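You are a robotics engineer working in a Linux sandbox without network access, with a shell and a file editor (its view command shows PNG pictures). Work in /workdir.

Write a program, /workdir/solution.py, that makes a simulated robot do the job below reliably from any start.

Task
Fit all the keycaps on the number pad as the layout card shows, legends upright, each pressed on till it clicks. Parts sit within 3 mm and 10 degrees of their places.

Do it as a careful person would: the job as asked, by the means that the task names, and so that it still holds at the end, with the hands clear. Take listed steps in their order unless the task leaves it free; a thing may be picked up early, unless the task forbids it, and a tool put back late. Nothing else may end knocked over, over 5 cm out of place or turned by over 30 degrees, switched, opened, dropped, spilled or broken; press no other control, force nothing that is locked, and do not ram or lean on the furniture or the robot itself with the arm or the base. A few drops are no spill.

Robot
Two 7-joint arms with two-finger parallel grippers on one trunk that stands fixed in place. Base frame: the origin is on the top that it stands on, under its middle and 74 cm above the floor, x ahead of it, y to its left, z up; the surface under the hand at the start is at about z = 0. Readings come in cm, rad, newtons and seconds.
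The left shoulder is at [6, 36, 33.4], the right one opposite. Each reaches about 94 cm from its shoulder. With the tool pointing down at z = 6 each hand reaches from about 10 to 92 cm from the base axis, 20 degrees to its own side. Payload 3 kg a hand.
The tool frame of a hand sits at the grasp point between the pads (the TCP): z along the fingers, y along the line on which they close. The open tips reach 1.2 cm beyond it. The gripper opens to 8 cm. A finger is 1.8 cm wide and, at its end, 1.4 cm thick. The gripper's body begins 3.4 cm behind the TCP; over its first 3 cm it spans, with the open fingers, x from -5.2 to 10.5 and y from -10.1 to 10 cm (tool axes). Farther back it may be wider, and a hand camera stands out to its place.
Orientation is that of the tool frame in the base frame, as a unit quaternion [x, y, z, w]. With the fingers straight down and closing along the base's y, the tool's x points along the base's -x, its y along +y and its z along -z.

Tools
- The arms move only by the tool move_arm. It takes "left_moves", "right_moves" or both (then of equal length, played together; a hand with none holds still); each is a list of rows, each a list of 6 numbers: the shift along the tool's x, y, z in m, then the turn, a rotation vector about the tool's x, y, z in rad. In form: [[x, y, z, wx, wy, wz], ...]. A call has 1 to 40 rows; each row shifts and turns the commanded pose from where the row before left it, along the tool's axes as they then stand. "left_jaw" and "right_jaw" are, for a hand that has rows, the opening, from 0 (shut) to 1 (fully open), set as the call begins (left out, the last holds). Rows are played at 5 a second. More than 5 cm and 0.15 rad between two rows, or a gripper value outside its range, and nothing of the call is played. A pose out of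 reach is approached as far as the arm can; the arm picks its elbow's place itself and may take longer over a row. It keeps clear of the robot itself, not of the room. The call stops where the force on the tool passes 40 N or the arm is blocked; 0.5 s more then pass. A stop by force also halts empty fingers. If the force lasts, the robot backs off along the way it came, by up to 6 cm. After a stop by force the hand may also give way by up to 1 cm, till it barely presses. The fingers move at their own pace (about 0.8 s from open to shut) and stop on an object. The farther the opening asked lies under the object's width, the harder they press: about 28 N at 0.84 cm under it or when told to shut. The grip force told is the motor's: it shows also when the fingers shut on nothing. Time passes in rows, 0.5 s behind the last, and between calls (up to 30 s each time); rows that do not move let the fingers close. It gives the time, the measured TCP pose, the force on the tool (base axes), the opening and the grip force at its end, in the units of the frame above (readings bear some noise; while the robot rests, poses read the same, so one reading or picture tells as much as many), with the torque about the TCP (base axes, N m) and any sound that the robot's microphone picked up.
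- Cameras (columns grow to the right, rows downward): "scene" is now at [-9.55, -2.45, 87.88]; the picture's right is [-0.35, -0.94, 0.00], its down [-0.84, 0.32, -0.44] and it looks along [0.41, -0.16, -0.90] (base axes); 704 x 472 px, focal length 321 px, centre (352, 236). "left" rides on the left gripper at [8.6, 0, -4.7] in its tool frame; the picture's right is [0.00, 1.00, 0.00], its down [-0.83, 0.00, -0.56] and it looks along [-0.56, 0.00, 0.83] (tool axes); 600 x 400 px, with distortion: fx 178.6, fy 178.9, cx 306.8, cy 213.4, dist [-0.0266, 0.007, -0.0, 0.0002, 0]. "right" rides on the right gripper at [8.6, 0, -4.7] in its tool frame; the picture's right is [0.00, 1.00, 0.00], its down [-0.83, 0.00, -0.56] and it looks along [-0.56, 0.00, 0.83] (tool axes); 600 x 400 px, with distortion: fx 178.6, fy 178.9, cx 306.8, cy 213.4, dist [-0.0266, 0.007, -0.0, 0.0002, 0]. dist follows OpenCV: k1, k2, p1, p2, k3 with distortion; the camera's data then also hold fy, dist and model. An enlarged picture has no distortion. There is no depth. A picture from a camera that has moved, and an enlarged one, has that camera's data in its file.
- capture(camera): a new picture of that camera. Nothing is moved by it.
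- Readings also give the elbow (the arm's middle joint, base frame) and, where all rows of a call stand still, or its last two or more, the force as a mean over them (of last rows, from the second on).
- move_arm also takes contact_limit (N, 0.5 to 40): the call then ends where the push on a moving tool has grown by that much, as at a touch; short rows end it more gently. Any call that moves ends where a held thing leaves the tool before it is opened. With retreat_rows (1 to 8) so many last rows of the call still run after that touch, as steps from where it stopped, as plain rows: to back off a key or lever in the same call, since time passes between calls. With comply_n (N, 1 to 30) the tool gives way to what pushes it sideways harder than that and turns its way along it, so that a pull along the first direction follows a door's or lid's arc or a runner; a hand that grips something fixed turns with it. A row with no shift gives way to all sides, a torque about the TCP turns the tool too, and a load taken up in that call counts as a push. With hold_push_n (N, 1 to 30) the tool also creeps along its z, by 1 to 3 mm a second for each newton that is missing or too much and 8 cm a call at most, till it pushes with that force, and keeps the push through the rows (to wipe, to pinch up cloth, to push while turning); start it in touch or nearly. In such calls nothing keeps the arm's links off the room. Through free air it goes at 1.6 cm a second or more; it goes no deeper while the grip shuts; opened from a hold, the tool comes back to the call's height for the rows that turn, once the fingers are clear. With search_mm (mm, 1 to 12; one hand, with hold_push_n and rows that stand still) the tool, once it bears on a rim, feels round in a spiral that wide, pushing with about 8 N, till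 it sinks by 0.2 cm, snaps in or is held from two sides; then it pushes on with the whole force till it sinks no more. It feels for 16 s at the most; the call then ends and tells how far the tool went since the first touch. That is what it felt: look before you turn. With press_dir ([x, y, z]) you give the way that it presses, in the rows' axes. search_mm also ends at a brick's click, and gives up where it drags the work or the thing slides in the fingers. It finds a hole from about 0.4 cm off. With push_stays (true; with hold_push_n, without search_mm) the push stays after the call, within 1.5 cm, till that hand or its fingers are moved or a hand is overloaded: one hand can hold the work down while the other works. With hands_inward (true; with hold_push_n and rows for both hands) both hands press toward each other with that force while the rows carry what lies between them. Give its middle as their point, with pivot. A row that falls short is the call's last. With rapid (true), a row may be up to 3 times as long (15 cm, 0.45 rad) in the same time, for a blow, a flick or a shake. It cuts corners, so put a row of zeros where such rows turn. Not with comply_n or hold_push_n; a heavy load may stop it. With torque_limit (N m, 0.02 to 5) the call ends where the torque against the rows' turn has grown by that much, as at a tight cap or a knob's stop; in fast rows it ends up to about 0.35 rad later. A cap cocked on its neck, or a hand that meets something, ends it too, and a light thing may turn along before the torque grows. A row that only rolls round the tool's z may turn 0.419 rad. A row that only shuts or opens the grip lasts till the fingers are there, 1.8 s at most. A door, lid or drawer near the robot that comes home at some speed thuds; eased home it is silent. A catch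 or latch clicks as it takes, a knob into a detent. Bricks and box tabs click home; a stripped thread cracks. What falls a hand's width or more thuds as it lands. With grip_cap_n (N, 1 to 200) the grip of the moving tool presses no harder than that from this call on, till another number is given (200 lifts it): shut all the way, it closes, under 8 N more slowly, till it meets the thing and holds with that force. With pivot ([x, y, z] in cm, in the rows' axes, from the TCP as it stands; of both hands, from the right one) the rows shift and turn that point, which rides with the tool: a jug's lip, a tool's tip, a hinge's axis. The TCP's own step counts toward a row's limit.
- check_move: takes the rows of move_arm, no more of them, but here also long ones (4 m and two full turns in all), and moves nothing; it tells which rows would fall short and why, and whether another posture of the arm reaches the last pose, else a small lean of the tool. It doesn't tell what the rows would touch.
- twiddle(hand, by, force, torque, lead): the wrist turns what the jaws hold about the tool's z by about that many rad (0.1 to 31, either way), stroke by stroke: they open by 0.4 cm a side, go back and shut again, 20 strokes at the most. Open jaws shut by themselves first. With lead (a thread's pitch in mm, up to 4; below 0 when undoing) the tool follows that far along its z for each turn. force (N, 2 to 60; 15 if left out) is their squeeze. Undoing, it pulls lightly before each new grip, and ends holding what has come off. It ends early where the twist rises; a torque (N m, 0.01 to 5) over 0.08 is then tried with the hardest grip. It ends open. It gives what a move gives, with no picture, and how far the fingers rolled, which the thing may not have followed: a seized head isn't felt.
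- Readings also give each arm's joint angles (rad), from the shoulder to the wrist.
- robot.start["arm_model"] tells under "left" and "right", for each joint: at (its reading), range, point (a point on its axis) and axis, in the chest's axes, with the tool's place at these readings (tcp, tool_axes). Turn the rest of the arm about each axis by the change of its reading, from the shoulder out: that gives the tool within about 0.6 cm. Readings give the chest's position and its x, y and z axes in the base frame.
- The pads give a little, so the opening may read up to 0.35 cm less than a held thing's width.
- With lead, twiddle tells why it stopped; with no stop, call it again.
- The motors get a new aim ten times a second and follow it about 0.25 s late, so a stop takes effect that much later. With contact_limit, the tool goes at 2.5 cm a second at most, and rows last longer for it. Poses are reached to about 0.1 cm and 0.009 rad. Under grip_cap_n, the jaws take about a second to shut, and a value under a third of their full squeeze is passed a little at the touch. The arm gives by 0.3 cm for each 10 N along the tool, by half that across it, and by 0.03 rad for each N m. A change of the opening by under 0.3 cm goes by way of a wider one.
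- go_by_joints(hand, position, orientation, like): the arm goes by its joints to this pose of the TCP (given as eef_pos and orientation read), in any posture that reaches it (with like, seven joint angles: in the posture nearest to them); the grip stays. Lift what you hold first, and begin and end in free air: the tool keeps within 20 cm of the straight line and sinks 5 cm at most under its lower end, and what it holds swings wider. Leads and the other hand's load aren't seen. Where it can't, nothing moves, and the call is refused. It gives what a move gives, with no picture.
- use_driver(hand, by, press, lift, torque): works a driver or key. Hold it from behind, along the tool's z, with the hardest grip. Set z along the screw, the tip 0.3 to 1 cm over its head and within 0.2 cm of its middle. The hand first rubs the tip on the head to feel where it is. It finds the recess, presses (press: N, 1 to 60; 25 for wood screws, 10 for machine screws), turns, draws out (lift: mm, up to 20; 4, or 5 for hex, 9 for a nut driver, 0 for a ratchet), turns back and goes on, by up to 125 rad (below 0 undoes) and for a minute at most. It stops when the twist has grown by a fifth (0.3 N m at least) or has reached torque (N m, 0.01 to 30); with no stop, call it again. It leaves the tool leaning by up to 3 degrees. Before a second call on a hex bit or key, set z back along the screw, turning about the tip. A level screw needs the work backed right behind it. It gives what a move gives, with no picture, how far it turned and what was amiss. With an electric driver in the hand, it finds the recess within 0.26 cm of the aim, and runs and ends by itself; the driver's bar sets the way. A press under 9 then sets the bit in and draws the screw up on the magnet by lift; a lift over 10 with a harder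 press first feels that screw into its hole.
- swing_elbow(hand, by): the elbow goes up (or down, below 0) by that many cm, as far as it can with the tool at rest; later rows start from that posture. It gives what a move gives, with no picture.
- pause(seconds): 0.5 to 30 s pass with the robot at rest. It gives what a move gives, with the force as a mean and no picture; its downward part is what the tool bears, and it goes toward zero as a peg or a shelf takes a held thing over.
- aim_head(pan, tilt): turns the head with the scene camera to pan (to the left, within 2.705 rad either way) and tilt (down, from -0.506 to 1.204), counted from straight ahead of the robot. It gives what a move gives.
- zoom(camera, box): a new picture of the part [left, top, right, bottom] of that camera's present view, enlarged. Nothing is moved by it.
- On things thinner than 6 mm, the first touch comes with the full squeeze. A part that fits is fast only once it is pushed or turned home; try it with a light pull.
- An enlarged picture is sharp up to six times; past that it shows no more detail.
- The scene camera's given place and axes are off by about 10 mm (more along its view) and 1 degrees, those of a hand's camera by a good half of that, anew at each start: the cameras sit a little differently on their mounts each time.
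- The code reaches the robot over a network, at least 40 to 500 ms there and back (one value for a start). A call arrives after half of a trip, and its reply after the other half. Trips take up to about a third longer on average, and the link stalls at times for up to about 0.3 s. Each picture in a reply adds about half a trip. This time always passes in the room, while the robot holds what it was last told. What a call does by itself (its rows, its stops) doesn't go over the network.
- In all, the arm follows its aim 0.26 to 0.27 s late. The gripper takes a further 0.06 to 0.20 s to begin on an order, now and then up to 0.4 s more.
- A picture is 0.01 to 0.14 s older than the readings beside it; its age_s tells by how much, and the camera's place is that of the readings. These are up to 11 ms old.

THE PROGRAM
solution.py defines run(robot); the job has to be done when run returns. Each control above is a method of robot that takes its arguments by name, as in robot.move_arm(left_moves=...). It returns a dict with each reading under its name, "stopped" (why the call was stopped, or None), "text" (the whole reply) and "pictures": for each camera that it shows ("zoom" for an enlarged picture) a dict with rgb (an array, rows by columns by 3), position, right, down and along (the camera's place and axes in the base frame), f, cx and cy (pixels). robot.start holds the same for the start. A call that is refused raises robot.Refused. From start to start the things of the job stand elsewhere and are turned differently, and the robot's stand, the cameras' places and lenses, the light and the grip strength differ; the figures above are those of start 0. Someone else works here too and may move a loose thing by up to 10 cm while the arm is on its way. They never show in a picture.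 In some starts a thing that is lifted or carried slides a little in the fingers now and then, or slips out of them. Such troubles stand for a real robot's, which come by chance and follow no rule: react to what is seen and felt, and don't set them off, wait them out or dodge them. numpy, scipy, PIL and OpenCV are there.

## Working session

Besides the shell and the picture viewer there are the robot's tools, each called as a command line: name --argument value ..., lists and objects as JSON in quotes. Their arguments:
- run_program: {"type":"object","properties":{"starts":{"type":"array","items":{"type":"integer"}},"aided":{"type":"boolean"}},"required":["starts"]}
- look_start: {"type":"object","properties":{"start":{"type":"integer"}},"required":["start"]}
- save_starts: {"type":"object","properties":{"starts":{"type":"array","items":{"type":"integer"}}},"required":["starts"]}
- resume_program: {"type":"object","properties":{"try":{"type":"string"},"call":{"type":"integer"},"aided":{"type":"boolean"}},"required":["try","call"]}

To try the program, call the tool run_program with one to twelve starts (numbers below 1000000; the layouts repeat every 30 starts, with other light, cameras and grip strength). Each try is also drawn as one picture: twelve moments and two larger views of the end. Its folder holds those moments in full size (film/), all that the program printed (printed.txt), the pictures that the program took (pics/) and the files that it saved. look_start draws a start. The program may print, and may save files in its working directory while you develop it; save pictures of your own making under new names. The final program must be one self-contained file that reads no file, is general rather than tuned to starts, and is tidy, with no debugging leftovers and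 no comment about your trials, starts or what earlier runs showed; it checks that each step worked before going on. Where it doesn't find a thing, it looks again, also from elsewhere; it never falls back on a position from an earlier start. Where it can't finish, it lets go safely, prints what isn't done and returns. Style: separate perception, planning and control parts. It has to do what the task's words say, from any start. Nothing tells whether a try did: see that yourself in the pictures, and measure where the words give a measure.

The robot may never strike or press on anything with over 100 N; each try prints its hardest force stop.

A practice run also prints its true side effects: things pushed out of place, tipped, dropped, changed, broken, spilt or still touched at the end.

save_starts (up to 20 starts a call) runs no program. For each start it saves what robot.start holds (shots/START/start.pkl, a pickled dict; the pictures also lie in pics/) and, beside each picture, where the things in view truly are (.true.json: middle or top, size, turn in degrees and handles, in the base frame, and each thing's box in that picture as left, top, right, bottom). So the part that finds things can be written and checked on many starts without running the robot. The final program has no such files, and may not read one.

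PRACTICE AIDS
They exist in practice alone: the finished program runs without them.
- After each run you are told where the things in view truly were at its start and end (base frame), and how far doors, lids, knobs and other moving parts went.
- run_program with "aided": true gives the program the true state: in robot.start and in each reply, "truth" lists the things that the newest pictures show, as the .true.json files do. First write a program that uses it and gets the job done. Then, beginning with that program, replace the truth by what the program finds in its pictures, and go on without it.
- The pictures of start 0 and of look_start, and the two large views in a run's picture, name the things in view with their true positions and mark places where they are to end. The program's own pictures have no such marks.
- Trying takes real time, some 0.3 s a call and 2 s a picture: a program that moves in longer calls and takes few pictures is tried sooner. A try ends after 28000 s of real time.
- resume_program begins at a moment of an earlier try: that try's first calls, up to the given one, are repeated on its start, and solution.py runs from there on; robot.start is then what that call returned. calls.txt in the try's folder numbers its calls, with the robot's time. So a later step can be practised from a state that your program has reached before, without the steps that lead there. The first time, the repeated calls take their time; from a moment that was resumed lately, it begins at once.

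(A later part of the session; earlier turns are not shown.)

```bash
cd /workdir && cat src/p1b.py src/p1c.py
```

```text
# ---- the number pad ------------------------------------------------------------------

STEM_LEVEL = 2.3
SEATED_LEVEL, RESTING_LEVEL = 2.24, 2.4  # a cap's base: clicked home, and loose on its stem
SEATED_TOP = SEATED_LEVEL + CAP_HEIGHT
PRESSED_TOP = SEATED_TOP - 0.35  # at the end of the key's travel


@dataclass
class Frame:
    """The place and turn of something that lies flat."""
    x: float
    y: float
    yaw: float

    def place(self, local, z):
        local = np.asarray(local, float)
        return spin(self.yaw).apply(np.insert(local, 2, z, -1)) + [self.x, self.y, 0]


class Pad(Frame):
    def cap(self, key, level=SEATED_LEVEL):
        return Cap(key, self.place(KEY_XY[key], level), spin(self.yaw))

    @property
    def points(self):
        """The corners of the room that it takes up with its caps."""
        return np.vstack([self.place([[x, y] for x in (-4.5, 4.5) for y in (-5.4, 6.3)], z) for z in (0, SEATED_TOP)])


def stem_mask(view):
    return (view.tints[..., 0] > 0.4) & (view.tints[..., 1] > -0.22)


def find_pad(views, covers, region):
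    """The pad's rough pose in an area (x0, x1, y0, y1); covers: the colours of the caps on it."""
    cell = 0.2
    xs, ys = np.arange(region[0] - 6, region[1] + 6, cell), np.arange(region[2] - 6, region[3] + 6, cell)
    ground = np.dstack([*np.meshgrid(xs, ys, indexing='ij'), np.zeros((len(xs), len(ys)))])
    maps = {}
    for view in views:
        for colour, mask in dict(view.colours(), stem=stem_mask(view)).items():
            level = STEM_LEVEL if colour == 'stem' else SEATED_TOP
            seen = view.sample(mask.astype(np.float32), ground + [0, 0, level])
            maps[colour] = np.maximum(maps.get(colour, 0), seen)
    for colour in maps:
        maps[colour] = cv2.GaussianBlur(maps[colour], (0, 0), 1.2 if colour == 'stem' else 2.5)
    maps['stem'] = np.minimum(2.2 * maps['stem'], 1.2)
    edge = int(6 / cell)
    best = 0, None
    for yaw in range(-180, 180, 3):
        shifts = np.round(Pad(0, 0, yaw).place(KEY_XY, 0)[:, :2] / cell).astype(int) + edge
        score = sum(maps[covers.get(key, 'stem')][i:len(xs) - 2 * edge + i, j:len(ys) - 2 * edge + j]
                    for key, (i, j) in enumerate(shifts))
        i, j = np.unravel_index(score.argmax(), score.shape)
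        if score[i, j] > best[0]:
            best = score[i, j], Pad(xs[i + edge], ys[j + edge], yaw)
    return best[1] if best[0] > 8 else None


def see_stems(view, pad, keys, reach=0.7):
    """The pixels of those keys' bare stems that lie near where the pad would have them."""
    scale = view.scale(pad.place([0, 0], STEM_LEVEL))
    found = [o for o in blobs(closed(stem_mask(view), max(1, int(0.12 * scale))))
             if 0.22 < area(view, o, STEM_LEVEL) < 0.8]
    if not found:
        return {}
    pixels = np.array([middle(o) for o in found])
    places = view.locate(pixels, STEM_LEVEL)
    seen = {}
    for key in keys:
        gaps = np.linalg.norm(places - pad.place(KEY_XY[key], STEM_LEVEL), axis=1)
        if gaps.min() < reach:
            seen[key] = pixels[gaps.argmin()]
    return seen


def track_pad(view, pad, seated, legends, in_the_way):
    """The pad's exact pose from its stems and seated caps, with the keys seen; None if it has gone.

    in_the_way: points whose hull hides a part of the picture.
    """
    screen = view.project(in_the_way)

    def in_sight(key):
        point = pad.place(KEY_XY[key], SEATED_TOP if key in seated else STEM_LEVEL)
        ray, scale = view.position - point, view.scale(point)
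        return (view.shows(point, 0.8 * scale) and outside(view.project(point[None]), screen)[0] > 0.4 * scale
                and np.hypot(*ray[:2]) < 0.9 * ray[2])

    expected = [key for key in KEYS if in_sight(key)]
    stems = see_stems(view, pad, [key for key in expected if key not in seated])
    marks = {key: (view.locate(pixel, STEM_LEVEL), 1.0) for key, pixel in stems.items()}
    for key in set(expected) & set(seated):
        score, position = read_legend(view, pad.cap(key), legends[key], margin=16)
        if score > LEGIBLE:
            marks[key] = position, 0.3
    if not marks or len(marks) < 0.65 * len(expected):
        return None, []

    def misfit(change):
        trial = Pad(*(change + [pad.x, pad.y, pad.yaw]))
        gaps = [weight * (place - trial.place(KEY_XY[key], 0))[:2] for key, (place, weight) in marks.items()]
        return np.r_[np.ravel(gaps), 0.02 * change]

    change = least_squares(misfit, np.zeros(3), loss='soft_l1', f_scale=0.03).x
    return Pad(*(change + [pad.x, pad.y, pad.yaw])), list(marks)


def calibrate(sightings, pad):
    """A hand camera's mounting error and the pad's pose, from stems seen from several sides."""
    spread = np.array([1.0] * 3 + [0.02] * 3 + [0.0002])

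    def misfit(numbers):
        trial = Pad(*(numbers[7:10] + [pad.x, pad.y, pad.yaw]))
        gaps = [view.correct(numbers[:7]).locate(list(stems.values()), STEM_LEVEL)
                - trial.place(KEY_XY[list(stems)], STEM_LEVEL) for view, stems in sightings]
        return np.r_[np.vstack(gaps)[:, :2].ravel(), 0.02 * numbers[:7] / spread]

    fit = least_squares(misfit, np.zeros(10), loss='soft_l1', f_scale=0.03, x_scale='jac')
    return fit.x[:7], Pad(*(fit.x[7:] + [pad.x, pad.y, pad.yaw])), np.median(np.abs(misfit(fit.x)))


# ---- the rest of the work top --------------------------------------------------------

def rectangles(view, masks):
    """The pose and the sides of each large, oblong patch that one of the masks covers on the work top."""
    cell = 0.25
    xs, ys = np.arange(4, 58, cell), np.arange(-66, 66, cell)
    ground = np.dstack([*np.meshgrid(xs, ys), np.full((len(ys), len(xs)), 0.6)])
    for mask in masks:
        patches = opened(closed(view.sample(mask.astype(np.float32), ground) > 0.5, 3), 3)
        for outline in blobs(opened(cv2.fillPoly(patches, blobs(patches), 1), 13), 50 / cell ** 2):
            (x, y), sides, angle = cv2.minAreaRect((outline * cell + [xs[0], ys[0]]).astype(np.float32))
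            if cv2.contourArea(outline) * cell ** 2 > 0.75 * np.prod(sides):
                yield Frame(x, y, angle), np.array(sides)


def find_flat_things(view, pad):
    """The dark square trays; and the boards with another job's parts on them, each with its sides."""
    red, blue, light = np.moveaxis(view.tints, 2, 0)
    dark = [opened(light < -darkness, 3) for darkness in (0.45, 0.35, 0.6, 0.8, 0.25)]
    pale = [(red - blue > warmth) & (light > 0) | (abs(red - blue) > 0.2) for warmth in (0.035, 0.06)]
    found = rectangles(view, dark + pale)
    trays, boards = [], []
    for frame, sides in sorted(found, key=lambda patch: (abs(patch[1] - TRAY_SIDE).max() > 1.3) * (1 + 1 / patch[1].prod())):
        if all(np.hypot(frame.x - other.x, frame.y - other.y) > 8 for other in trays + [pad] + [b for b, _ in boards]):
            if abs(sides - TRAY_SIDE).max() <= 1.3:
                trays.append(frame)
            elif 20 < frame.x < 48 and sides.min() < TRAY_SIDE - 2 and sides.max() < 25:
                boards.append((frame, sides))
    return trays, boards


def find_tents(view):
    """The ends of the front foot of every folded card that stands behind the work."""
    tints = view.tints
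    warmth = tints[..., 0] - tints[..., 1]
    paper = (warmth + 0.35 * tints[..., 2] > 0.11) | (abs(warmth) > 0.08)
    rows, columns = np.mgrid[:paper.shape[0], :paper.shape[1]]
    ground = view.locate(np.dstack([columns, rows]), 0)
    behind = (abs(ground[..., 0] - 55) < 13) & (ground[..., 1] > -42) & (ground[..., 1] < 75)
    feet = []
    for outline in blobs(opened(closed(paper & behind, 4), 4), 500):
        hull = cv2.convexHull(view.locate(outline, 0)[:, :2].astype(np.float32))
        corners = cv2.approxPolyDP(hull, 1.0, True)[:, 0]
        edges = [(a, b) for a, b in zip(corners, np.roll(corners, -1, 0))
                 if abs(a[1] - b[1]) > max(10, 1.5 * abs(a[0] - b[0]))]
        if edges:
            foot = min(edges, key=lambda edge: edge[0][0] + edge[1][0])
            feet.append(np.array(sorted(foot, key=lambda end: end[1]), float))
    return feet


class SceneMap:
    """Turns places that the scene camera gives into true ones, learnt from the hands' cameras."""

    def __init__(self):
        self.seen, self.true = [], []
        self.terms = np.zeros((3, 2))

    @staticmethod
    def basis(points):
        return np.insert((np.asarray(points)[..., :2] - [28, 0]) / 100, 2, 1, -1)

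    def __call__(self, points):
        return np.asarray(points)[..., :2] + self.basis(points) @ self.terms

    def learn(self, seen, true):
        self.seen.append(seen[:2])
        self.true.append(true[:2])
        basis = self.basis(self.seen)
        self.terms = np.linalg.solve(basis.T @ basis + 0.006 * np.eye(3),
                                     basis.T @ (np.array(self.true) - self.seen))

# ---- caps that have tumbled ----------------------------------------------------------

# A cap's edges by their corners (four of the base, four of the top) and the faces that meet there.
EDGES = np.array([edge for i, j in ((0, 1), (1, 2), (2, 3), (3, 0))
                  for edge in ((i, j, i, 4), (i + 4, j + 4, i, 5), (j, j + 4, i, j))])
FACE_NORMALS = np.array([[0, -1, 0.2], [1, 0, 0.2], [0, 1, 0.2], [-1, 0, 0.2], [0, 0, -1], [0, 0, 1]], np.float32)
BEARINGS = 12
STRAY_MISFIT = 0.6


def cap_corners(key):
    """A cap's corners, about its middle."""
    signs = np.array([[-1, -1], [1, -1], [1, 1], [-1, 1]])
    return np.vstack([np.c_[signs * (side + cap_size(key)) / 2, np.full(4, z * CAP_HEIGHT)]
                      for side, z in ((CAP_BASE - 0.04, -0.5), (CAP_TOP, 0.5))]).astype(np.float32)


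class Clues:
    """For every pixel of a view, how far (in cm) it is to a colour and to an edge of each bearing."""

    def __init__(self, view, colour, point):
        self.view, scale = view, view.scale(point)
        mask = closed(opened(view.colours()[colour], 3), int(0.3 * scale))
        self.to_colour = cv2.distanceTransform(1 - mask, cv2.DIST_L2, 3) / scale
        tints = cv2.GaussianBlur(view.tints * np.float32([1, 1, 2]), (0, 0), 0.025 * scale)
        dx, dy = (cv2.Sobel(tints, cv2.CV_32F, *order) for order in ((1, 0), (0, 1)))
        strongest = (dx ** 2 + dy ** 2).argmax(2)[..., None]
        dx, dy = (np.take_along_axis(d, strongest, 2)[..., 0] for d in (dx, dy))
        grain = np.median(np.hypot(dx, dy))
        edges = cv2.Canny(*(np.int16(np.clip(100 * d / grain, -2e4, 2e4)) for d in (dx, dy)), 200, 350, L2gradient=True)
        bearing = np.degrees(np.arctan2(dy, dx)) + 90
        self.to_edge = np.array([cv2.distanceTransform(
            np.uint8((edges == 0) | (abs(wrap(bearing - 180 * b / BEARINGS, 180)) > 17)), cv2.DIST_L2, 3)
            for b in range(BEARINGS)]) / np.float32(scale)

    def index(self, pixels):
        columns, rows = np.moveaxis(np.clip(pixels + 0.5, 0, np.array(self.to_colour.shape[::-1]) - 1).astype(int), -1, 0)
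        return rows, columns

    def misfit(self, corners, middles, turns, slack):
        """For many poses of a cap at once: from 0, where its edges and colour are all there, up to 2."""
        pixels = self.view.project(middles[:, None] + corners @ turns.transpose(0, 2, 1)).astype(np.float32)
        facing = ((self.view.position - middles)[:, None] @ turns)[:, 0] @ FACE_NORMALS.T > 0.8
        starts, spans = pixels[:, EDGES[:, 0]], pixels[:, EDGES[:, 1]] - pixels[:, EDGES[:, 0]]
        weights = (facing[:, EDGES[:, 2]] | facing[:, EDGES[:, 3]]) * np.hypot(spans[..., 0], spans[..., 1])
        bearings = np.round(np.arctan2(spans[..., 1], spans[..., 0]) * BEARINGS / np.pi).astype(int) % BEARINGS
        gaps = sum(np.minimum(self.to_edge[(bearings, *self.index(starts + share * spans))], slack)
                   for share in (0.2, 0.5, 0.8)) / 3
        inner = 0.85 * pixels + 0.15 * pixels.mean(1, keepdims=True)
        return ((gaps * weights).sum(1) / weights.sum(1) + np.minimum(self.to_colour[self.index(inner)], slack).mean(1)) / slack


def odd_spots(view, colours, known):
    """Where the view shows one of the colours on something that is not known (as a set of points)."""
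    masks = view.colours()
    mask = opened(np.any([masks[colour] for colour in colours], 0), 2)
    for points in known:
        hull = cv2.convexHull(view.project(points).astype(np.int32))
        cv2.fillConvexPoly(mask, hull, 0)
        cv2.polylines(mask, [hull], True, 0, 1 + int(0.8 * view.scale(points.mean(0))))
    return [view.locate(middle(outline), 0.7) for outline in blobs(opened(closed(mask, 3), 3))
            if 0.7 < area(view, outline, 0.7) < 14]


def find_stray(views, key, colour, places, free):
    """A cap of that key's size and colour, lying in any way with its middle near one of the places.

    Gives the cap and its misfit; the search narrows a crowd of random poses down to the best one.
    free: tells for points whether a cap's middle could be there.
    """
    clues, corners = [Clues(view, colour, places.mean(0)) for view in views], cap_corners(key)
    rim = 0.35 * np.vstack([np.eye(3), -np.eye(3)])
    coloured = sum(clue.to_colour[clue.index(clue.view.project(places[:, None] + rim))].max(1) < 0.1 for clue in clues)
    places = places[coloured >= len(clues) - 1]
    if not len(places):
        return None, np.inf

    def misfits(middles, turns, slack):
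        parts = [slice(first, first + 5000) for first in range(0, len(middles), 5000)]
        return np.concatenate([np.mean([clue.misfit(corners, middles[part], turns[part], slack) for clue in clues], 0)
                               + ~free(middles[part]) for part in parts])

    random = np.random.default_rng(0)
    count = int(np.clip(60 * len(places), 30000, 250000))
    middles = places[random.integers(len(places), size=count)] + random.uniform(-0.1, 0.1, (count, 3))
    turns = Rotation.from_quat(random.normal(size=(count, 4))).as_matrix()
    for crowd, slack, rounds in ((4000, 0.35, 12), (1000, 0.22, 25), (200, 0.14, 40), (40, 0.1, 80)):
        scores = misfits(middles, turns, slack)
        best = np.argsort(scores)[:crowd]
        middles, turns, scores = middles[best], turns[best], scores[best]
        for _ in range(rounds):
            stride = slack * random.uniform(0.05, 0.6, (len(best), 1))
            shifted = middles + stride * random.normal(size=middles.shape)
            turned = Rotation.from_rotvec(1.3 * stride * random.normal(size=middles.shape)).as_matrix() @ turns
            trial = misfits(shifted, turned, slack)
            better = trial < scores
            middles[better], turns[better], scores[better] = shifted[better], turned[better], trial[better]
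    turn = Rotation.from_matrix(turns[scores.argmin()])
    return Cap(key, middles[scores.argmin()] - turn.apply([0, 0, CAP_HEIGHT / 2]), turn), scores.min()
```

```bash
cd /workdir && cat src/p2.py
```

```text
# ======================================================================================
# Planning
# ======================================================================================

# A hand's pose is an array: the TCP's x, y, z, its yaw, and its pitch from pointing down.
# At yaw 0 the camera is on the robot's side; a pitch above 0 raises the camera.
SHOULDERS = {'left': np.array([6.0, 36.0, 33.4]), 'right': np.array([6.0, -36.0, 33.4])}
OUTWARD = {'left': 1, 'right': -1}
CENTRE = np.array([28.0, 0, 0])

# Parts of the hand, in the tool's axes.
CAMERA = np.array([8.6, 0, -4.7])
TIPS = np.array([0, 0, 1.2])
PINCH = np.array([-0.7, 0, 1.2])
PRESS = np.array([-0.9, 0, 1.2])

PITCH = 15  # leaning thus, the fingers dip between seated caps with a corner only
GRIP_DEPTH = 0.4
SIGHTING = 4.5  # this far back from a grip, the hand's camera sees the cap best
FULL_OPENING, FINGER_PLAY = 7.9, 0.8
EMPTY = 0.6  # fingers that shut farther than this hold no cap
CLEAR_LEVEL = 4.6  # whatever travels over the work top stays above this
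TENT_HEIGHT, TENT_DEPTH, TENT_MARGIN = 27.0, 19.5, 1.3


def attitude(yaw, pitch):
    return spin(yaw) * Rotation.from_quat([0, 1, 0, 0]) * Rotation.from_euler('y', pitch, degrees=True)


def pose_at(point, yaw, pitch, part):
    """The hand's pose that brings a part of it to a point."""
    return np.r_[point - attitude(yaw, pitch).apply(part), yaw, pitch]


def parts_at(pose, parts):
    return attitude(*pose[3:]).apply(parts) + pose[:3]


def raised(pose, by, slant=0):
    """The pose raised; with a slant also moved backward, by so much for each cm."""
    return pose + np.r_[by * spin(pose[3]).apply([slant, 0, 1]), 0, 0]


def drawn_back(pose, by):
    """The pose drawn back along the fingers, and raised clear of the work."""
    pose = np.r_[parts_at(pose, [0, 0, -by]), pose[3:]]
    return raised(pose, max(0, CLEAR_LEVEL - parts_at(pose, finger_points(0))[:, 2].min()))


def box_points(xs, ys, zs):
    return np.array(np.meshgrid(xs, ys, zs)).reshape(3, -1).T


def finger_points(opening):
    half = np.vstack([box_points([-0.9, 0, 0.9], opening / 2 + np.array([0, 0.7, 1.4]), [1.2]),
                      box_points([-0.9, 0.9], opening / 2 + np.array([0, 1.6]), [0.2]),
                      box_points([-0.9, 0, 0.9], [opening / 2 + 1.9], [-0.7]),
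                      box_points([-1, 0, 1], [opening / 2 + 2.6], [-3.4])])
    return np.vstack([half, half * [1, -1, 1]])


HAND = np.vstack([box_points([-2.4, 2.4], np.linspace(-10.3, 10.3, 13), [-3.4]),
                  box_points([-3.2, 3.2], np.linspace(-10.3, 10.3, 13), [-6.5, -10]),
                  box_points([-5.2], np.linspace(-2.6, 2.6, 5), [-4.47, -5.6, -6.8, -8.2, -10]),
                  box_points([7.4, 9.6], [-1.4, 0, 1.4], [-4.0]), box_points([10.9], [-1.4, 0, 1.4], [-5.5, -7.5]),
                  [(5.2 * np.cos(a), 5.2 * np.sin(a), z) for a in np.radians(range(0, 360, 30))
                   for z in range(-28, -11, 4)]])
# The robot keeps these points of the hand that far from the arms' columns, and 6 cm less from the mast.
GUARDED = np.array([[0, 0, -6.3], [0, 0, -20], [9.85, 1.1, -4.75], [9.85, -1.1, -4.75], [0, 8.4, -5.5], [0, -8.4, -5.5]])
GUARDS = [15.6, 15.0, 10.2, 10.2, 12.4, 12.4]
FINGER_GUARD = [1.2, 1.8, 2.7, 3.7], [11.1, 11.85, 12.6, 12.95]  # the same for the fingers, by their height
POSTS = np.array([SHOULDERS['left'][:2], SHOULDERS['right'][:2], [-2, 0]])
POST_RELIEF = np.array([0, 0, 6])


def post_gap(pose, opening=2.0):
    """How much nearer to its columns the robot would let the hand come."""
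    points = parts_at(pose, np.vstack([GUARDED, [[-0.9, way * (opening / 2 + 0.7), -0.5] for way in (1, -1)]]))
    guards = np.r_[GUARDS, np.interp(points[-2:, 2], *FINGER_GUARD)]
    return (np.linalg.norm(points[:, :2] - POSTS[:, None], axis=2) + POST_RELIEF[:, None] - guards).min()


def from_post(point):
    """A point's offset from the nearest column."""
    offsets = point[:2] - POSTS
    return offsets[(np.linalg.norm(offsets, axis=1) + POST_RELIEF).argmin()]


def unit(vector):
    return vector / (np.linalg.norm(vector) + 1e-9)


def lifted(pose, by):
    """The pose raised; beside the robot's columns, which would hold the hand back, also shifted away from them."""
    return pose + by * np.r_[0.2 * (post_gap(pose) < 1) * unit(from_post(pose)), 1, 0, 0]


def tent_gap(points, foot):
    """How far the points stay from a folded card that stands behind its foot line."""
    along = unit(foot[1] - foot[0])
    offset = points[:, :2] - foot.mean(0)
    sideways = abs(offset @ along) - np.linalg.norm(foot[1] - foot[0]) / 2
    depth = abs(offset @ [along[1], -along[0]] - TENT_DEPTH / 2)
    slope = TENT_DEPTH / 2 / TENT_HEIGHT
    front = (depth - slope * (TENT_HEIGHT - points[:, 2])) / np.hypot(1, slope)
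    return np.hypot(np.maximum(front, 0), np.maximum(sideways, 0)) + np.minimum(np.maximum(front, sideways), 0)


class Bench:
    """What stands on the work top: the folded cards, and the low things as upright blocks."""

    def __init__(self, tents, trays, boards, pad, seated, caps):
        self.tents, self.pad, self.caps = tents, pad, caps
        blocks = [('tray', tray.place([0, 0], TRAY_FLOOR), tray.yaw, [8.7, 8.7]) for tray in trays]
        blocks += [('rim', tray.place(8.7 * spin(side).apply([1, 0, 0])[:2], 0.9), tray.yaw + side, [0.6, 9.2])
                   for tray in trays for side in (0, 90, 180, 270)]
        blocks += [('board', board.place([0, 0], level), board.yaw, sides / 2 - inset)
                   for board, sides in boards for level, inset in ((0.65, -0.2), (2.6, 1.1))]
        blocks += [('pad', pad.place([0, 0.45], 1.6), pad.yaw, [4.6, 5.95]),
                   ('stems', pad.place([0, 0], STEM_LEVEL), pad.yaw, [3.7, 4.65])]
        blocks += [('seated', pad.place(KEY_XY[key], PRESSED_TOP - 0.08), pad.yaw, 0.95 + cap_size(key) / 2)
                   for key in seated]
        for key, cap in caps.items():
            shape = spin(-cap.yaw).apply(cap.points - cap.middle)
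            blocks.append((str(key), cap.middle + [0, 0, shape[:, 2].max()], cap.yaw, abs(shape[:, :2]).max(0) + 0.05))
        self.names, self.tops, yaws, self.halves = (np.array(column) for column in zip(*blocks))
        self.axes = Rotation.from_euler('z', yaws[:, None], degrees=True).as_matrix()[:, :2, :2]

    def covering(self, points):
        """For each point, which blocks it lies over."""
        local = np.einsum('nmi,mij->nmj', np.atleast_2d(points)[:, None, :2] - self.tops[:, :2], self.axes)
        return (abs(local) < self.halves).all(2)

    def over(self, name, point):
        return self.covering(point)[0, self.names == name].any()

    def floor(self, point):
        return TRAY_FLOOR if self.over('tray', point) else 0.0

    def height(self, points, but=None):
        """The level of what lies under each point, leaving out one block: the stems, or a key's loose cap."""
        return np.where(self.covering(points) & (self.names != str(but)), self.tops[:, 2], 0).max(1)

    def shortfall(self, pose, openings, key, slant=0):
        """How much higher a hand that goes down to a cap must stay to clear all else."""
        points = parts_at(pose, np.vstack([HAND, *map(finger_points, openings)]))
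        points = points[points[:, 2] < 6]
        points = np.vstack([points + (raised(pose, by, slant) - pose)[:3] for by in ((0, 0.6, 1.2) if slant else (0,))])
        return (self.height(points, key) + 0.15 - points[:, 2]).max()

    def room(self, pose, opening=3.0):
        """The hand's room, beyond the margins, from the standing cards and the robot's columns."""
        points = parts_at(pose, np.vstack([HAND, finger_points(opening)]))
        return min([3 * post_gap(pose, opening)] + [tent_gap(points, foot).min() - TENT_MARGIN for foot in self.tents])

    def free(self, points):
        """Whether a loose cap's middle could be at the points."""
        return points[:, 2] > self.height(points, 'stems') + 0.3

    def places_round(self, point, reach):
        """Where the middle of a cap that has fallen near a point may be."""
        steps = np.arange(-reach, reach, 0.25)
        places = box_points(point[0] + steps, point[1] + steps, np.arange(0.5, 2.6, 0.25))
        places[:, 2] += self.height(places, 'stems')
        return places[places[:, 2] < self.height(places) + 1.8]

    def open_ground(self, point):
        """Whether a loose cap could lie at a point."""
        return (0 < point[0] < 58 and abs(point[1]) < 50 and self.height(point)[0] != 2.6 and all(
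            tent_gap(np.array([[x, point[1], 0]]), foot)[0] > -0.5 for foot in self.tents for x in (point[0], point[0] - 8)))


def wrist_yaw(side, point, yaw):
    """That yaw as the wrist can take it at a point, and its margin to the wrist's stops."""
    offset = point[:2] - SHOULDERS[side][:2]
    easiest = np.degrees(np.arctan2(offset[1], offset[0])) - 45 * OUTWARD[side]
    turn = wrap(yaw - easiest)
    return easiest + turn, 164 - abs(turn)


def for_arm(side, pose):
    return np.r_[pose[:3], wrist_yaw(side, pose, pose[3])[0], pose[4]]


def strain(side, pose):
    """How awkward a pose is for an arm: 0 is easy, infinite is out of the question."""
    root = parts_at(pose, [0, 0, -20.7])
    along = (pose[:3] - root) / 20.7
    crank = (SHOULDERS[side] - root) * [1, 1, 0]
    crank = unit(crank - along * (crank @ along))
    reach, margin = np.linalg.norm(root + 8.8 * crank - SHOULDERS[side]), wrist_yaw(side, pose, pose[3])[1]
    if not 21.5 < reach < 70.5 or margin < 6 or crank[2] < -0.5:
        return np.inf
    return max(0, 30 - reach) / 6 + max(0, reach - 60) / 6 + max(0, 60 - margin) / 30 + 3 * max(0, -0.3 - crank[2])


def routes(bench, start, goal):
    """Ways from one pose to another that keep clear of the tall things, simplest first."""
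    def shifted(pose, x, y, lift):
        aside = (parts_at(pose, [0, 0, 10]) - pose[:3])[:2]
        return np.r_[x + aside[0], y + aside[1], max(start[2], goal[2]) + lift, pose[3:]]

    ends = start, goal
    backs = [drawn_back(pose, 8) for pose in ends]
    between = np.clip((start[1] + goal[1]) / 2, -8, 8)
    ways = [[], [shifted(pose, min(pose[0], 31), pose[1], 0) for pose in ends],
            [shifted(pose, 26, between, 2) for pose in ends], backs,
            [backs[0], *(shifted(pose, 26, between, 10) for pose in ends), backs[1]],
            [raised(pose, max(0, TENT_HEIGHT + 5 - pose[2])) for pose in ends]]
    least = min(0, bench.room(start) - 0.1, bench.room(goal) - 0.1)
    for way in ways:
        poses = [start] + way + [goal]
        if all(bench.room(pose) > least for a, b in zip(poses, poses[1:])
               for pose in np.linspace(a, b, 2 + int(abs(a - b)[:3].max() / 2 + abs(a - b)[3:].max() / 10))):
            yield poses[1:]


def cheapest_first(options):
    return sorted((option for option in options if option[0] < np.inf), key=lambda option: option[0])


# ---- taking and laying down caps -----------------------------------------------------

@dataclass
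class Grip:
    """A way to take a cap."""
    twist: float  # the hand's yaw against the cap's
    pitch: float
    width: float  # of the cap between the fingers
    part: np.ndarray  # of the fingers; it comes over the cap's middle
    level: float  # and lies that much higher
    slack: float  # by how much the shut fingers' opening may fall short of the width
    slant: float = 0  # of the way down to the cap and up again
    pushes: bool = False  # one finger only pushes the cap to the hand's middle

    @property
    def opening(self):
        return self.width + FINGER_PLAY + 2 * abs(self.part[1])

    @property
    def inset(self):
        """How far the fingers' low corners stay short of the cap's middle."""
        return np.linalg.norm((self.part - low_corner(self.pitch, 0))[::2])

    def holds(self, opening):
        return max(self.width - self.slack, EMPTY) < opening < self.width + min(self.slack + 0.02, 0.5)

    def pose(self, side, cap):
        return for_arm(side, pose_at(cap.middle + [0, 0, self.level], cap.yaw + self.twist, self.pitch, self.part))

    def outlook(self, pose):
        """From the pose that grips, the one that shows the cap beforehand."""
        return drawn_back(raised(pose, 1.5, self.slant), 0) if self.pitch > 40 else drawn_back(pose, SIGHTING)


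def carrying_pose(pose, held):
    """The pose raised till the held cap is clear of the work."""
    lowest = parts_at(pose, np.vstack([held.points, finger_points(0)]))[:, 2].min()
    return lifted(pose, max(0, CLEAR_LEVEL + 0.4 - lowest))


def hover_pose(pose, key):
    """From the pose that lays a cap on its stem, the one that shows the stem beneath it."""
    return drawn_back(raised(pose, 2.0), 1.2 + 0.8 * cap_size(key).sum())


def seating_grips(bench, side, cap):
    """Shallow grips with which the arm can put the cap straight on its stem, with their costs."""
    for twist in (0, 90, 180, 270):
        extra = cap_size(cap.key)[0 if twist % 180 else 1]
        grip = Grip(twist, PITCH, 1.4 + extra, PINCH, CAP_HEIGHT / 2 - GRIP_DEPTH, 0.08)
        take, put = grip.pose(side, cap), grip.pose(side, bench.pad.cap(cap.key))
        room = min(bench.room(pose, grip.opening) for pose in (take, raised(take, 3), put))
        if room > 0 and bench.shortfall(take, [grip.opening], cap.key) < 0:
            yield (strain(side, take) + strain(side, put) + max(0, 4 - room) / 2 + extra
                   + abs(take[3] - put[3]) / 400), grip


def in_hand(cap, position, turn):
    """A cap in the frame of a tool that has shut on it."""
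    held = Cap(cap.key, turn.inv().apply(cap.position - position), turn.inv() * cap.turn)
    held.position[1] -= held.middle[1]
    return held


def righting_pitch(held):
    """The hand's pitch that sets a held cap down most upright, and the tilt that is left."""
    pitches = np.arange(-28, 51)
    ups = np.array([np.sin(np.radians(pitches)), 0 * pitches, -np.cos(np.radians(pitches))])
    drops = (held.points @ ups).min(0) - (finger_points(0) @ ups).min(0)
    tilts = np.degrees(np.arccos(np.clip(held.turn.apply([0, 0, 1]) @ ups, -1, 1)))
    best = (tilts + 360 * (drops > 0.3)).argmin()
    return pitches[best], tilts[best]


def low_corner(pitch, inset):
    """The point of the fingers that lies level with their lowest corner, that far in from it."""
    return TIPS + np.sign(pitch) * (attitude(0, pitch).inv().apply([-inset, 0, 0]) - [0.9, 0, 0])


def deep_grips(cap, twist, askew):
    """Grips in which the fingers bite with their low corners: whole tips would squeeze the cap out.

    Beside the robot's columns the fingers lean far over, and may stand aside so that one of them draws the cap in.
    Leaning so, they can't hold a cap that stands askew, but still push it.
    """
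    width = np.ptp(cap.points @ spin(cap.yaw + twist).apply([0, 1, 0])) + (0 if cap.sighting else 0.2)
    for pitch in (PITCH, -14, 28) + (40,) * int(askew < 16) + (-28,) * (not cap.sighting):
        yield Grip(twist, pitch, width, low_corner(pitch, 0.2), -0.1, 3)
    away = from_post(cap.middle)
    off_line = wrap(cap.yaw + twist - np.degrees(np.arctan2(away[1], away[0])))
    if np.linalg.norm(away) < GUARDS[0] and abs(off_line) < 52:
        widest = np.sign(off_line) * (FULL_OPENING - FINGER_PLAY - width) / 2
        for pitch, inset, share in product((32, 36, *range(41, 58, 2)), (0, 0.2, 0.4), (0, 0.5, 1)):
            if askew < 8 or share == 1 and abs(off_line) > 12:
                part = low_corner(pitch, inset) + [0, share * widest, 0]
                yield Grip(twist, pitch, width, part, -0.2, 3, pushes=askew >= 8)


def fit_in(bench, side, cap, grip):
    """Give a deep grip the slant and the level that clear what is round the cap; gives the room that is left."""
    take = grip.pose(side, cap)
    gap = post_gap(take, grip.opening)
    if gap < -0.2:
        return -np.inf
    for grip.slant in (0, 0.7, 1.5) if grip.pitch > 30 else (0,):
        on_the_way = raised(take, 0.7, grip.slant), raised(take, 1.5, grip.slant), grip.outlook(take)
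        if min(post_gap(pose, grip.opening) for pose in on_the_way) > min(gap, 0.4):
            break
    openings = np.linspace(grip.opening, grip.width, 1 + int(2 * abs(grip.part[1])))
    grip.level += max(0, bench.shortfall(take, openings, cap.key, grip.slant))
    depth = cap.points[:, 2].max() - cap.middle[2] - grip.level
    if grip.level > 0.45 or depth < max(0.28, grip.inset * np.tan(np.radians(abs(grip.pitch))) + 0.1):
        return -np.inf
    take = grip.pose(side, cap)
    return min(bench.room(pose, grip.opening) for pose in (take, raised(take, 1.5, grip.slant), grip.outlook(take)))


def fetching_grips(bench, side, cap):
    """Ways to get a cap out of a tight place or to turn it over, with their costs."""
    axes = cap.turn.as_matrix()
    for twist in range(0, 360, 15):
        closing = spin(cap.yaw + twist).apply([0, 1, 0])
        askew = np.degrees(np.arccos(min(abs(closing @ axes).max(), 1)))
        lengthwise = abs(closing @ axes[:, :2]) @ cap_size(cap.key) / KEY_PITCH
        if lengthwise > 0.6 and askew > 25:
            continue
        for grip in deep_grips(cap, twist, askew):
            room = fit_in(bench, side, cap, grip)
            if room > -0.6:
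                take = grip.pose(side, cap)
                cost = strain(side, take) + 1.5 * max(0, 2 - room) + 3 * grip.inset + abs(grip.pitch) / 40 + 4 * grip.level
                if grip.pushes:
                    gain, inward = (np.linalg.norm(from_post(cap.middle - grip.part[1] * closing)) - np.linalg.norm(from_post(cap.middle)),
                                    -grip.part[1] * closing @ unit(CENTRE - cap.middle))
                    yield cost + 5.5 - 2 * gain - 0.4 * inward, grip
                else:
                    tilt = righting_pitch(in_hand(cap, take[:3], attitude(*take[3:])))[1]
                    yield cost + askew / 15 + abs(grip.part[1]) / 3 + tilt / 20 + lengthwise * axes[2, 2], grip


def free_spots(bench, key):
    """Level places in the middle of the work top, roomy ones and those off the trays first."""
    spots = box_points(np.arange(14, 38.0), np.arange(-24, 25.0), [0])
    spots[:, 2] = bench.height(spots)
    level, room = spots[:, 2] <= TRAY_FLOOR, np.zeros(len(spots))
    for radius in np.arange(1, 5.1, 0.5):
        for angle in range(0, 360, 20):
            level &= bench.height(spots + spin(angle).apply([radius, 0, 0])) == spots[:, 2]
        room[level] = radius
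    order = np.argsort(np.linalg.norm(spots - CENTRE, axis=1) / 10 + 3 * spots[:, 2] - room)
    return spread_out(spots[order][room[order] > 1.9 + cap_size(key).sum() / 2], 3)[:12]


def laying_poses(bench, side, held, opening, start):
    """Poses that set a held cap down on a free spot as upright as can be, best first."""
    pitch = righting_pitch(held)[0]
    options = []
    for rank, spot in enumerate(free_spots(bench, held.key)):
        for yaw in range(0, 360, 30):
            pose = for_arm(side, pose_at(spot, yaw, pitch, held.middle))
            pose = raised(pose, spot[2] - parts_at(pose, held.points)[:, 2].min())
            short, room = max(0, bench.shortfall(pose, [opening + 0.5], held.key)), bench.room(pose, opening)
            if short < 0.6 and room > 1:
                options.append((strain(side, pose) + rank / 4 + 3 * short + abs(pose[3] - start[3]) / 150
                                + max(0, 6 - room) / 3, raised(pose, short)))
    return [pose for _, pose in cheapest_first(options)]


def pressing_poses(bench, side, cap):
    """Poses over a cap that lies on its stem, from which to look at it and press it, with their costs."""
    top = bench.pad.place(KEY_XY[cap.key], RESTING_LEVEL + CAP_HEIGHT + 2.5)
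    for twist in (0, 90, 180, 270):
        pose = for_arm(side, pose_at(top, bench.pad.yaw + twist, PITCH, PRESS))
        if bench.room(raised(pose, -3)) > 0:
            yield strain(side, pose), pose


# ---- looking with a hand's camera ----------------------------------------------------

def spread_out(points, gap):
    """The points in their order, without those that lie near an earlier one."""
    kept = []
    for point in points:
        if all(np.linalg.norm(point - other) > gap for other in kept):
            kept.append(point)
    return kept


def round_about(frame, reach):
    return frame.x - reach, frame.x + reach, frame.y - reach, frame.y + reach


def looking_poses(bench, side, point, eyes, start):
    """Poses that bring the camera to one of the eyes (the earlier the better) with the point in sight."""
    options = []
    for rank, eye in enumerate(eyes):
        for yaw in range(0, 360, 30):
            for pitch in (PITCH, 40):
                pose = for_arm(side, pose_at(point + eye, yaw, pitch, CAMERA))
                ray = attitude(*pose[3:]).inv().apply(-np.array(eye))
                if -1.0 < ray[0] / ray[2] < 0 and bench.room(pose) > 1.5:
                    options.append((strain(side, pose) + rank + pitch / 25 + abs(pose[3] - start[3]) / 100, pose))
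    return [pose for _, pose in cheapest_first(options)]


def overhead_poses(bench, side, point, height, start):
    inward = np.clip(CENTRE - point, -height, height) * [1, 1, 0]
    return looking_poses(bench, side, point, [share * inward + [0, 0, height] for share in (0, 0.35, 0.7)], start)[:10]


def calibration_poses(bench, side):
    """Groups of poses round the pad; one of each group is to be visited."""
    centre = bench.pad.place([0, 0], 0)
    easiest = wrist_yaw(side, centre, -100 * OUTWARD[side])[0]
    groups = []
    for turn, pitch, height, aside in ((120, 15, 12, 0), (60, 15, 15, 4), (60, 5, 10, -4), (0, 15, 9, 0),
                                       (-50, 25, 12, 4), (-50, 15, 15, -4), (-110, 15, 11, 0)):
        group = []
        for share, draw_in, lift in ((1, 0, 0), (1, 0.4, 3), (0.7, 0.4, 3), (0.7, 0.8, 6), (0.3, 0.8, 6)):
            yaw = easiest + share * turn * OUTWARD[side]
            point = centre + spin(yaw).apply([2, aside, height + lift]) + draw_in * (CENTRE - centre)
            pose = np.r_[point, yaw, pitch]
            if bench.room(pose) > 2.5 and strain(side, pose) < np.inf:
                group.append(pose)
        groups.append(group)
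    return groups
```

```bash
cd /workdir && sed -n 1,370p src/p3.py
```

```text
# ======================================================================================
# Control
# ======================================================================================

# An arm's way from over the work to behind the robot: its first joint's angle (rad) and its reach.
STATIONS = [(0.9, 45), (0, 45), (-1.1, 50), (-2.27, 58)]
# The robot's mast and columns hide these from the scene camera.
BLIND_SPOTS = [(9, 0, 0), (18, 38, 0), (18, -38, 0)]
ATTEMPTS = 12  # for one cap, in one round of work
PATIENCE = 5  # after so many setbacks in a row, everything is found anew


class Setback(Exception):
    """A step did not work; the job goes on from what can be seen afterwards."""


def zoom_box(view, point, radius):
    height, width = view.rgb.shape[:2]
    half = np.array([1.5, 1]) * radius * view.f / max((point - view.position) @ view.axes[:, 2], 1)
    half = np.minimum(half, [width / 2, height / 2])
    centre = np.clip(view.project(point), half, [width, height] - half)
    return [int(v) for v in np.r_[centre - half, centre + half]]


class Arm:
    """One arm with its gripper and camera."""

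    def __init__(self, robot, side):
        self.robot, self.side = robot, side
        self.lens = robot.start['pictures'][side]
        self.camera_error = None
        self.held = None  # the cap between the fingers, in the tool's frame
        self.clicked = False
        self.parked = False
        self.pose = np.zeros(5)
        self.read(robot.start)
        self.resume()
        self.camera_offsets = [self.lens['position'] - self.at(CAMERA)]  # its stated place against the hand's readings

    def read(self, reply):
        self.position = np.array(reply[self.side + '_eef_pos'])
        self.turn = Rotation.from_quat(reply[self.side + '_orientation'])
        self.opening = reply[self.side + '_opening']
        self.clicked |= any('heard' in line and ('snap' in line or 'click' in line)
                            for line in reply['text'].splitlines())

    def resume(self):
        """Take the measured pose for the commanded one."""
        y = self.turn.apply([0, 1, 0])
        yaw = np.degrees(np.arctan2(-y[0], y[1]))
        z = (spin(-yaw) * self.turn).apply([0, 0, 1])
        self.pose = np.r_[self.position, self.pose[3] + wrap(yaw - self.pose[3]), np.degrees(np.arctan2(-z[0], -z[2]))]
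        self.aim = self.position, self.turn

    def at(self, part):
        return self.position + self.turn.apply(part)

    @property
    def cap(self):
        """The held cap in the base frame."""
        return Cap(self.held.key, self.at(self.held.position), self.turn * self.held.turn)

    def in_the_way(self):
        """Points round the fingers, and round the cap that they hold."""
        return np.vstack([self.at(finger_points(self.opening))] + ([self.cap.points] if self.held else []))

    def rows(self, poses, step, sweep):
        """Rows through the poses, each with the commanded pose that it leads to."""
        (position, turn), last, rows = self.aim, self.pose, []
        for pose in poses:
            count = np.ceil(max(np.linalg.norm(pose[:3] - last[:3]) / step, np.linalg.norm(pose[3:] - last[3:]) / sweep))
            for between in np.linspace(last, pose, int(count) + 1)[1:]:
                shift = np.round(turn.inv().apply(between[:3] - position) / 100, 4)
                twist = np.round((turn.inv() * attitude(*between[3:])).as_rotvec(), 3)
                position, turn = position + 100 * turn.apply(shift), turn * Rotation.from_rotvec(twist)
                rows.append((np.r_[shift, twist].tolist(), (position, turn), between))
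            last = pose
        return rows

    def reaches(self, poses):
        """How many of the poses the arm would get to, one after the other."""
        rows = [row for row, _, _ in self.rows(poses, 25, 50)]
        try:
            answer = self.robot.check_move(**{self.side + '_moves': rows})['text'] if rows else ''
        except self.robot.Refused:
            return 0
        if 'fall short' not in answer:
            return len(poses)
        first = int(re.search(r'\d+', answer + ' 0')[0])
        return sum(len(self.rows(poses[:count], 25, 50)) < first for count in range(1, len(poses)))

    def move(self, poses, step=4.5, opening=None, still=0, **options):
        """Play the way through the poses; gives why it was stopped, or None."""
        rows = self.rows(poses, step, 7.5)
        rows += [([0.0] * 6, *(rows[-1][1:] if rows else (self.aim, self.pose)))] * still
        if opening is not None:
            options[self.side + '_jaw'] = float(opening) / 8
        for first in range(0, len(rows), 40):
            batch = rows[first:first + 40]
            try:
                reply = self.robot.move_arm(**{self.side + '_moves': [row for row, _, _ in batch]}, **options)
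            except self.robot.Refused as refusal:
                raise Setback(f'a move was refused: {refusal}') from refusal
            self.read(reply)
            self.aim, self.pose = batch[-1][1:]
            if reply['stopped']:
                if 'contact_limit' not in options or 'measured' in reply['stopped']:
                    self.resume()
                return reply['stopped']
            if 'out of reach' in reply['text'] or np.linalg.norm(self.position - self.aim[0]) > 2:
                self.resume()
                break
        return None

    def travel(self, poses, step=4.5, **options):
        """Go through free air, and make sure of arriving."""
        goal = poses[-1]
        for _ in range(3):
            stopped = self.move(poses, step, still=1, **options)
            if stopped:
                raise Setback(f'the {self.side} arm was {stopped}')
            gap = np.linalg.norm(self.position - goal[:3])
            if gap < 0.5 and (self.turn.inv() * attitude(*goal[3:])).magnitude() < 0.03:
                return
            if gap > 5 and len(poses) > 1:
                break
            self.resume()
            poses = [goal]
        raise Setback(f'the {self.side} arm fell short')

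    def lower(self, by, force, step=0.1, slant=0):
        """Go down till something pushes back with that force; gives whether it did."""
        stopped = self.move([raised(self.pose, -by, slant)], step, contact_limit=force)
        if stopped:
            back = raised(self.pose, self.position[2] - self.pose[2], slant) - self.pose
            self.aim, self.pose = (self.aim[0] + back[:3], self.aim[1]), self.pose + back
        return bool(stopped)

    def settle(self, part, point, across, down, tries):
        """Creep till a part of the hand is that near to a point; gives whether it is."""
        for left in range(tries, -1, -1):
            error = point - self.at(part)
            if np.hypot(*error[:2]) < across and abs(error[2]) < down:
                return True
            if left and self.move([self.pose + np.r_[0.6 * error, 0, 0]], 0.3):
                raise Setback('the hand was stopped at fine work')
        return False

    def set_fingers(self, opening):
        self.move([], opening=opening, still=3, grip_cap_n=8)

    def rise(self, level, step=4.5):
        """Go up to a level; where the robot holds the hand back, shift it away from the column or to the middle."""
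        for shift in (0, 2, 4, 6, 6):
            if self.pose[2] < level - 1:
                way = from_post(self.pose) if self.pose[2] < 6 and post_gap(self.pose) < 2 else (CENTRE - self.position)[:2]
                aside = self.pose + np.r_[shift * unit(way), 1.5, 0, 0]
                self.move([aside, raised(aside, level - aside[2])], step, still=1)
                self.resume()

    def swing(self, stations):
        """Swing the arm by its joints, high over everything, into a natural posture."""
        self.rise(38)
        if self.position[2] < 12:
            raise Setback(f'the {self.side} hand could not be raised')
        for angle, reach in stations:
            bearing = -np.degrees(angle) * OUTWARD[self.side]
            pose = np.r_[SHOULDERS[self.side][:2] + spin(bearing).apply([reach, 0, 0])[:2], 40, bearing, 0]
            try:
                self.read(self.robot.go_by_joints(hand=self.side, position=pose[:3].tolist(),
                                                  orientation=attitude(*pose[3:]).as_quat().tolist(),
                                                  like=[angle, -0.1, 0, 2.0, 0, 1.2, 0]))
                self.pose = pose
                self.resume()
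            except self.robot.Refused:
                self.travel([np.r_[pose[:3], wrist_yaw(self.side, pose, self.pose[3])[0], 0]])

    def look(self, point, radius):
        """An enlarged picture of what lies within the radius of a point."""
        eye = dict(self.lens, position=self.at(CAMERA), right=self.turn.apply([0, 1, 0]),
                   down=self.turn.apply([-0.83, 0, -0.56]), along=self.turn.apply([-0.56, 0, 0.83]))
        box = zoom_box(View(eye, self.camera_error), point, radius)
        picture = self.robot.zoom(camera=self.side, box=box)['pictures']['zoom']
        self.camera_offsets.append(picture['position'] - self.at(CAMERA))
        return View(dict(picture, position=picture['position'] - np.median(self.camera_offsets, 0)), self.camera_error)


class Job:
    """The whole job: survey, calibrate, then fit one cap after the other."""

    def __init__(self, robot):
        self.robot = robot
        self.arms = [Arm(robot, side) for side in SHOULDERS]
        self.scene_map = SceneMap()
        self.legends = None
        self.pad = None
        self.tents, self.trays, self.boards = [], [], []
        self.glimpsed = {}  # loose caps as the scene camera has them
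        self.measured = {}  # loose caps as a hand's camera has them
        self.seated = set()
        self.areas, self.spots = [], []  # where to look for missing caps: from high up, and closely
        self.tried = {key: [] for key in KEYS}  # the hand poses tried for a cap, and how much round them that rules out
        self.attempts = dict.fromkeys(KEYS, 0)
        self.pressed = set()  # caps that have been pressed where they were found

    @property
    def bench(self):
        caps = {key: replace(cap, position=np.r_[self.scene_map(cap.position), cap.position[2]])
                for key, cap in self.glimpsed.items()}
        trays = [Frame(*self.scene_map([tray.x, tray.y]), tray.yaw) for tray in self.trays]
        boards = [(Frame(*self.scene_map([board.x, board.y]), board.yaw), sides) for board, sides in self.boards]
        return Bench([self.scene_map(foot) for foot in self.tents], trays, boards, self.pad, self.seated,
                     {**caps, **self.measured})

    @property
    def missing(self):
        held = {arm.held.key for arm in self.arms if arm.held}
        return set(KEYS) - self.seated - held - set(self.glimpsed) - set(self.measured)

    def colours(self, keys):
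        return {key: self.legends[key].colour for key in keys}

    def forget(self, key):
        self.glimpsed.pop(key, None)
        self.measured.pop(key, None)

    # ---- getting about ---------------------------------------------------------------

    def park(self, arm):
        if not arm.parked:
            arm.swing(STATIONS)
            arm.parked = True

    def enter(self, arm):
        """Bring one arm over the work in a fresh posture, with the other out of its way."""
        for other in self.arms:
            if other is not arm:
                self.park(other)
        stations = STATIONS[-2::-1] if arm.parked else STATIONS[:1]
        arm.parked = False
        arm.swing(stations)

    def find_route(self, arm, goal, then=()):
        """A way to the goal from which the arm can go on through further poses, or None."""
        if arm.in_the_way()[:, 2].min() < CLEAR_LEVEL - 0.8:
            raise Setback('the hand is too low to travel')
        for way in routes(self.bench, arm.pose, goal):
            reached = arm.reaches(way + list(then))
            if reached >= len(way):
                return way if reached == len(way) + len(then) else None
        return None

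    def go_to_any(self, arm, poses, **options):
        """Go to the first of the poses that there is a way to; gives whether there was one."""
        for pose in poses:
            way = self.find_route(arm, pose)
            if way:
                arm.travel(way, **options)
                return True
        return False

    # ---- looking with the scene camera -----------------------------------------------

    def scene(self, pan=0.0, tilt=1.2):
        self.robot.aim_head(pan=pan, tilt=tilt)
        return View(self.robot.capture(camera='scene')['pictures']['scene'])

    def scene_zoom(self, box):
        return View(self.robot.zoom(camera='scene', box=[int(v) for v in box])['pictures']['zoom'])

    def read_card(self):
        for pan, tilt in ((0, 1.2), (0, 0.9), (0.4, 0.9), (-0.4, 0.9)):
            wide = self.scene(pan, tilt)
            box = find_chart(wide)
            if box is not None:
                wider = np.array(box) + np.array([-1, 0, 1, 0]) * (box[2] - box[0]) / 3
                self.legends = read_chart(self.scene_zoom(np.clip(wider, 0, wide.rgb.shape[1::-1] * 2)))
                if self.legends:
                    return
        raise Setback('the layout card could not be read')

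    def survey(self, pan):
        """Look the work top over with both arms out of the picture; gives the pad as seen."""
        for arm in self.arms:
            self.park(arm)
        wide = self.scene(pan)
        self.tents = find_tents(wide) or self.tents
        tiles = [self.scene_zoom(zoom_box(wide, np.array([x, y, 1.0]), 12))
                 for x in (9, 28, 47) for y in (36, 12, -12, -36)]
        pad = find_pad(tiles, self.colours(self.seated), (5, 48, -35, 35))
        if pad is None or not self.tents:
            raise Setback('the pad and the card were not both seen')
        trays, boards = find_flat_things(wide, pad)
        self.trays, self.boards = max(trays, self.trays, key=len), max(boards, self.boards, key=len)
        self.pad = Pad(*self.scene_map([pad.x, pad.y]), pad.yaw)
        self.glimpsed, self.measured = find_caps(tiles, self.legends, set(KEYS) - self.seated), {}
        self.areas, self.spots = [], []
        if self.missing:
            known = [pad.points] + [cap.points for cap in self.glimpsed.values()]
            odd = [np.r_[self.scene_map(spot), 0] for tile in tiles
                   for spot in odd_spots(tile, set(self.colours(self.missing).values()), known)]
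            odd = sorted(filter(self.bench.open_ground, odd), key=lambda spot: np.linalg.norm(spot - CENTRE))
            self.areas = spread_out([*np.array(BLIND_SPOTS[:1], float), *odd, *np.array(BLIND_SPOTS[1:], float)], 8)
        return pad

    # ---- looking with a hand's camera ------------------------------------------------

    def calibrate(self, arm):
        """Learn how the hand's camera sits, from the pad's stems seen from all round."""
        self.enter(arm)
        sightings = []
        for group in calibration_poses(self.bench, arm.side):
            if self.go_to_any(arm, group, opening=2.2):
                view = arm.look(self.pad.place([0, 0], STEM_LEVEL), 8.5)
                pad = find_pad([view], {}, round_about(self.pad, 6))
                if pad is not None:
                    self.pad = pad
                    sightings.append((view, see_stems(view, pad, KEYS)))
        if len(sightings) < 4:
            raise Setback(f'the {arm.side} camera saw the pad from too few sides')
        error, pad, misfit = calibrate(sightings, self.pad)
        if misfit > 0.025:
            raise Setback(f'the {arm.side} camera could not be calibrated')
        arm.camera_error, self.pad = error, pad

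    def look_over_pad(self, arm):
        """Find the pad anew from above; gives the keys whose stems or seated caps show."""
        centre = self.pad.place([0, 0], STEM_LEVEL)
        for height, radius in ((16, 8), (26, 17)):
            if self.go_to_any(arm, overhead_poses(self.bench, arm.side, centre, height, arm.pose), step=3):
                view = arm.look(centre, radius)
                pad = find_pad([view], self.colours(self.seated), round_about(self.pad, radius - 4))
                if pad is not None:
                    pad, seen = track_pad(view, pad, self.seated, self.legends, arm.in_the_way())
                if pad is not None:
                    self.pad = pad
                    return seen
        raise Setback('the pad was not found')

    def arm_over(self, point, height):
        """Bring a hand's camera over a point; gives that arm."""
        for arm in sorted(self.arms, key=lambda arm: arm.parked):
            poses = overhead_poses(self.bench, arm.side, point, height, arm.pose)
            if poses and arm.parked:
                self.enter(arm)
            if self.go_to_any(arm, poses):
                return arm
        raise Setback('neither arm gets over the place')

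    def scan(self, point):
        """Look an area over for spots where a missing cap may lie."""
        arm, bench = self.arm_over(point, 24), self.bench
        known = [self.pad.points, arm.in_the_way()] + [cap.points for cap in bench.caps.values()]
        spots = odd_spots(arm.look(point, 15), set(self.colours(self.missing).values()), known)
        self.spots += sorted(filter(bench.open_ground, spots), key=lambda spot: np.linalg.norm(spot - point))[:4]
        if np.linalg.norm(self.pad.place([0, 0], 0) - point) < 20:
            self.spots.append(self.pad.place([0, 0], STEM_LEVEL))

    def inspect(self, point):
        """Find the missing caps that lie at a spot, from above and then from one side after the other."""
        reach = 7 if self.bench.over('pad', point) else 2
        arm = self.arm_over(point, 16)
        views = [arm.look(point, reach + 2)]
        upright = [self.on_floor(cap) for cap in find_caps(views, self.legends, self.missing).values()
                   if self.bench.height(cap.points).max() < 1.5]
        self.measured.update({cap.key: cap for cap in upright})
        if upright:
            return
        for bearing in range(0, 360, 90):
```

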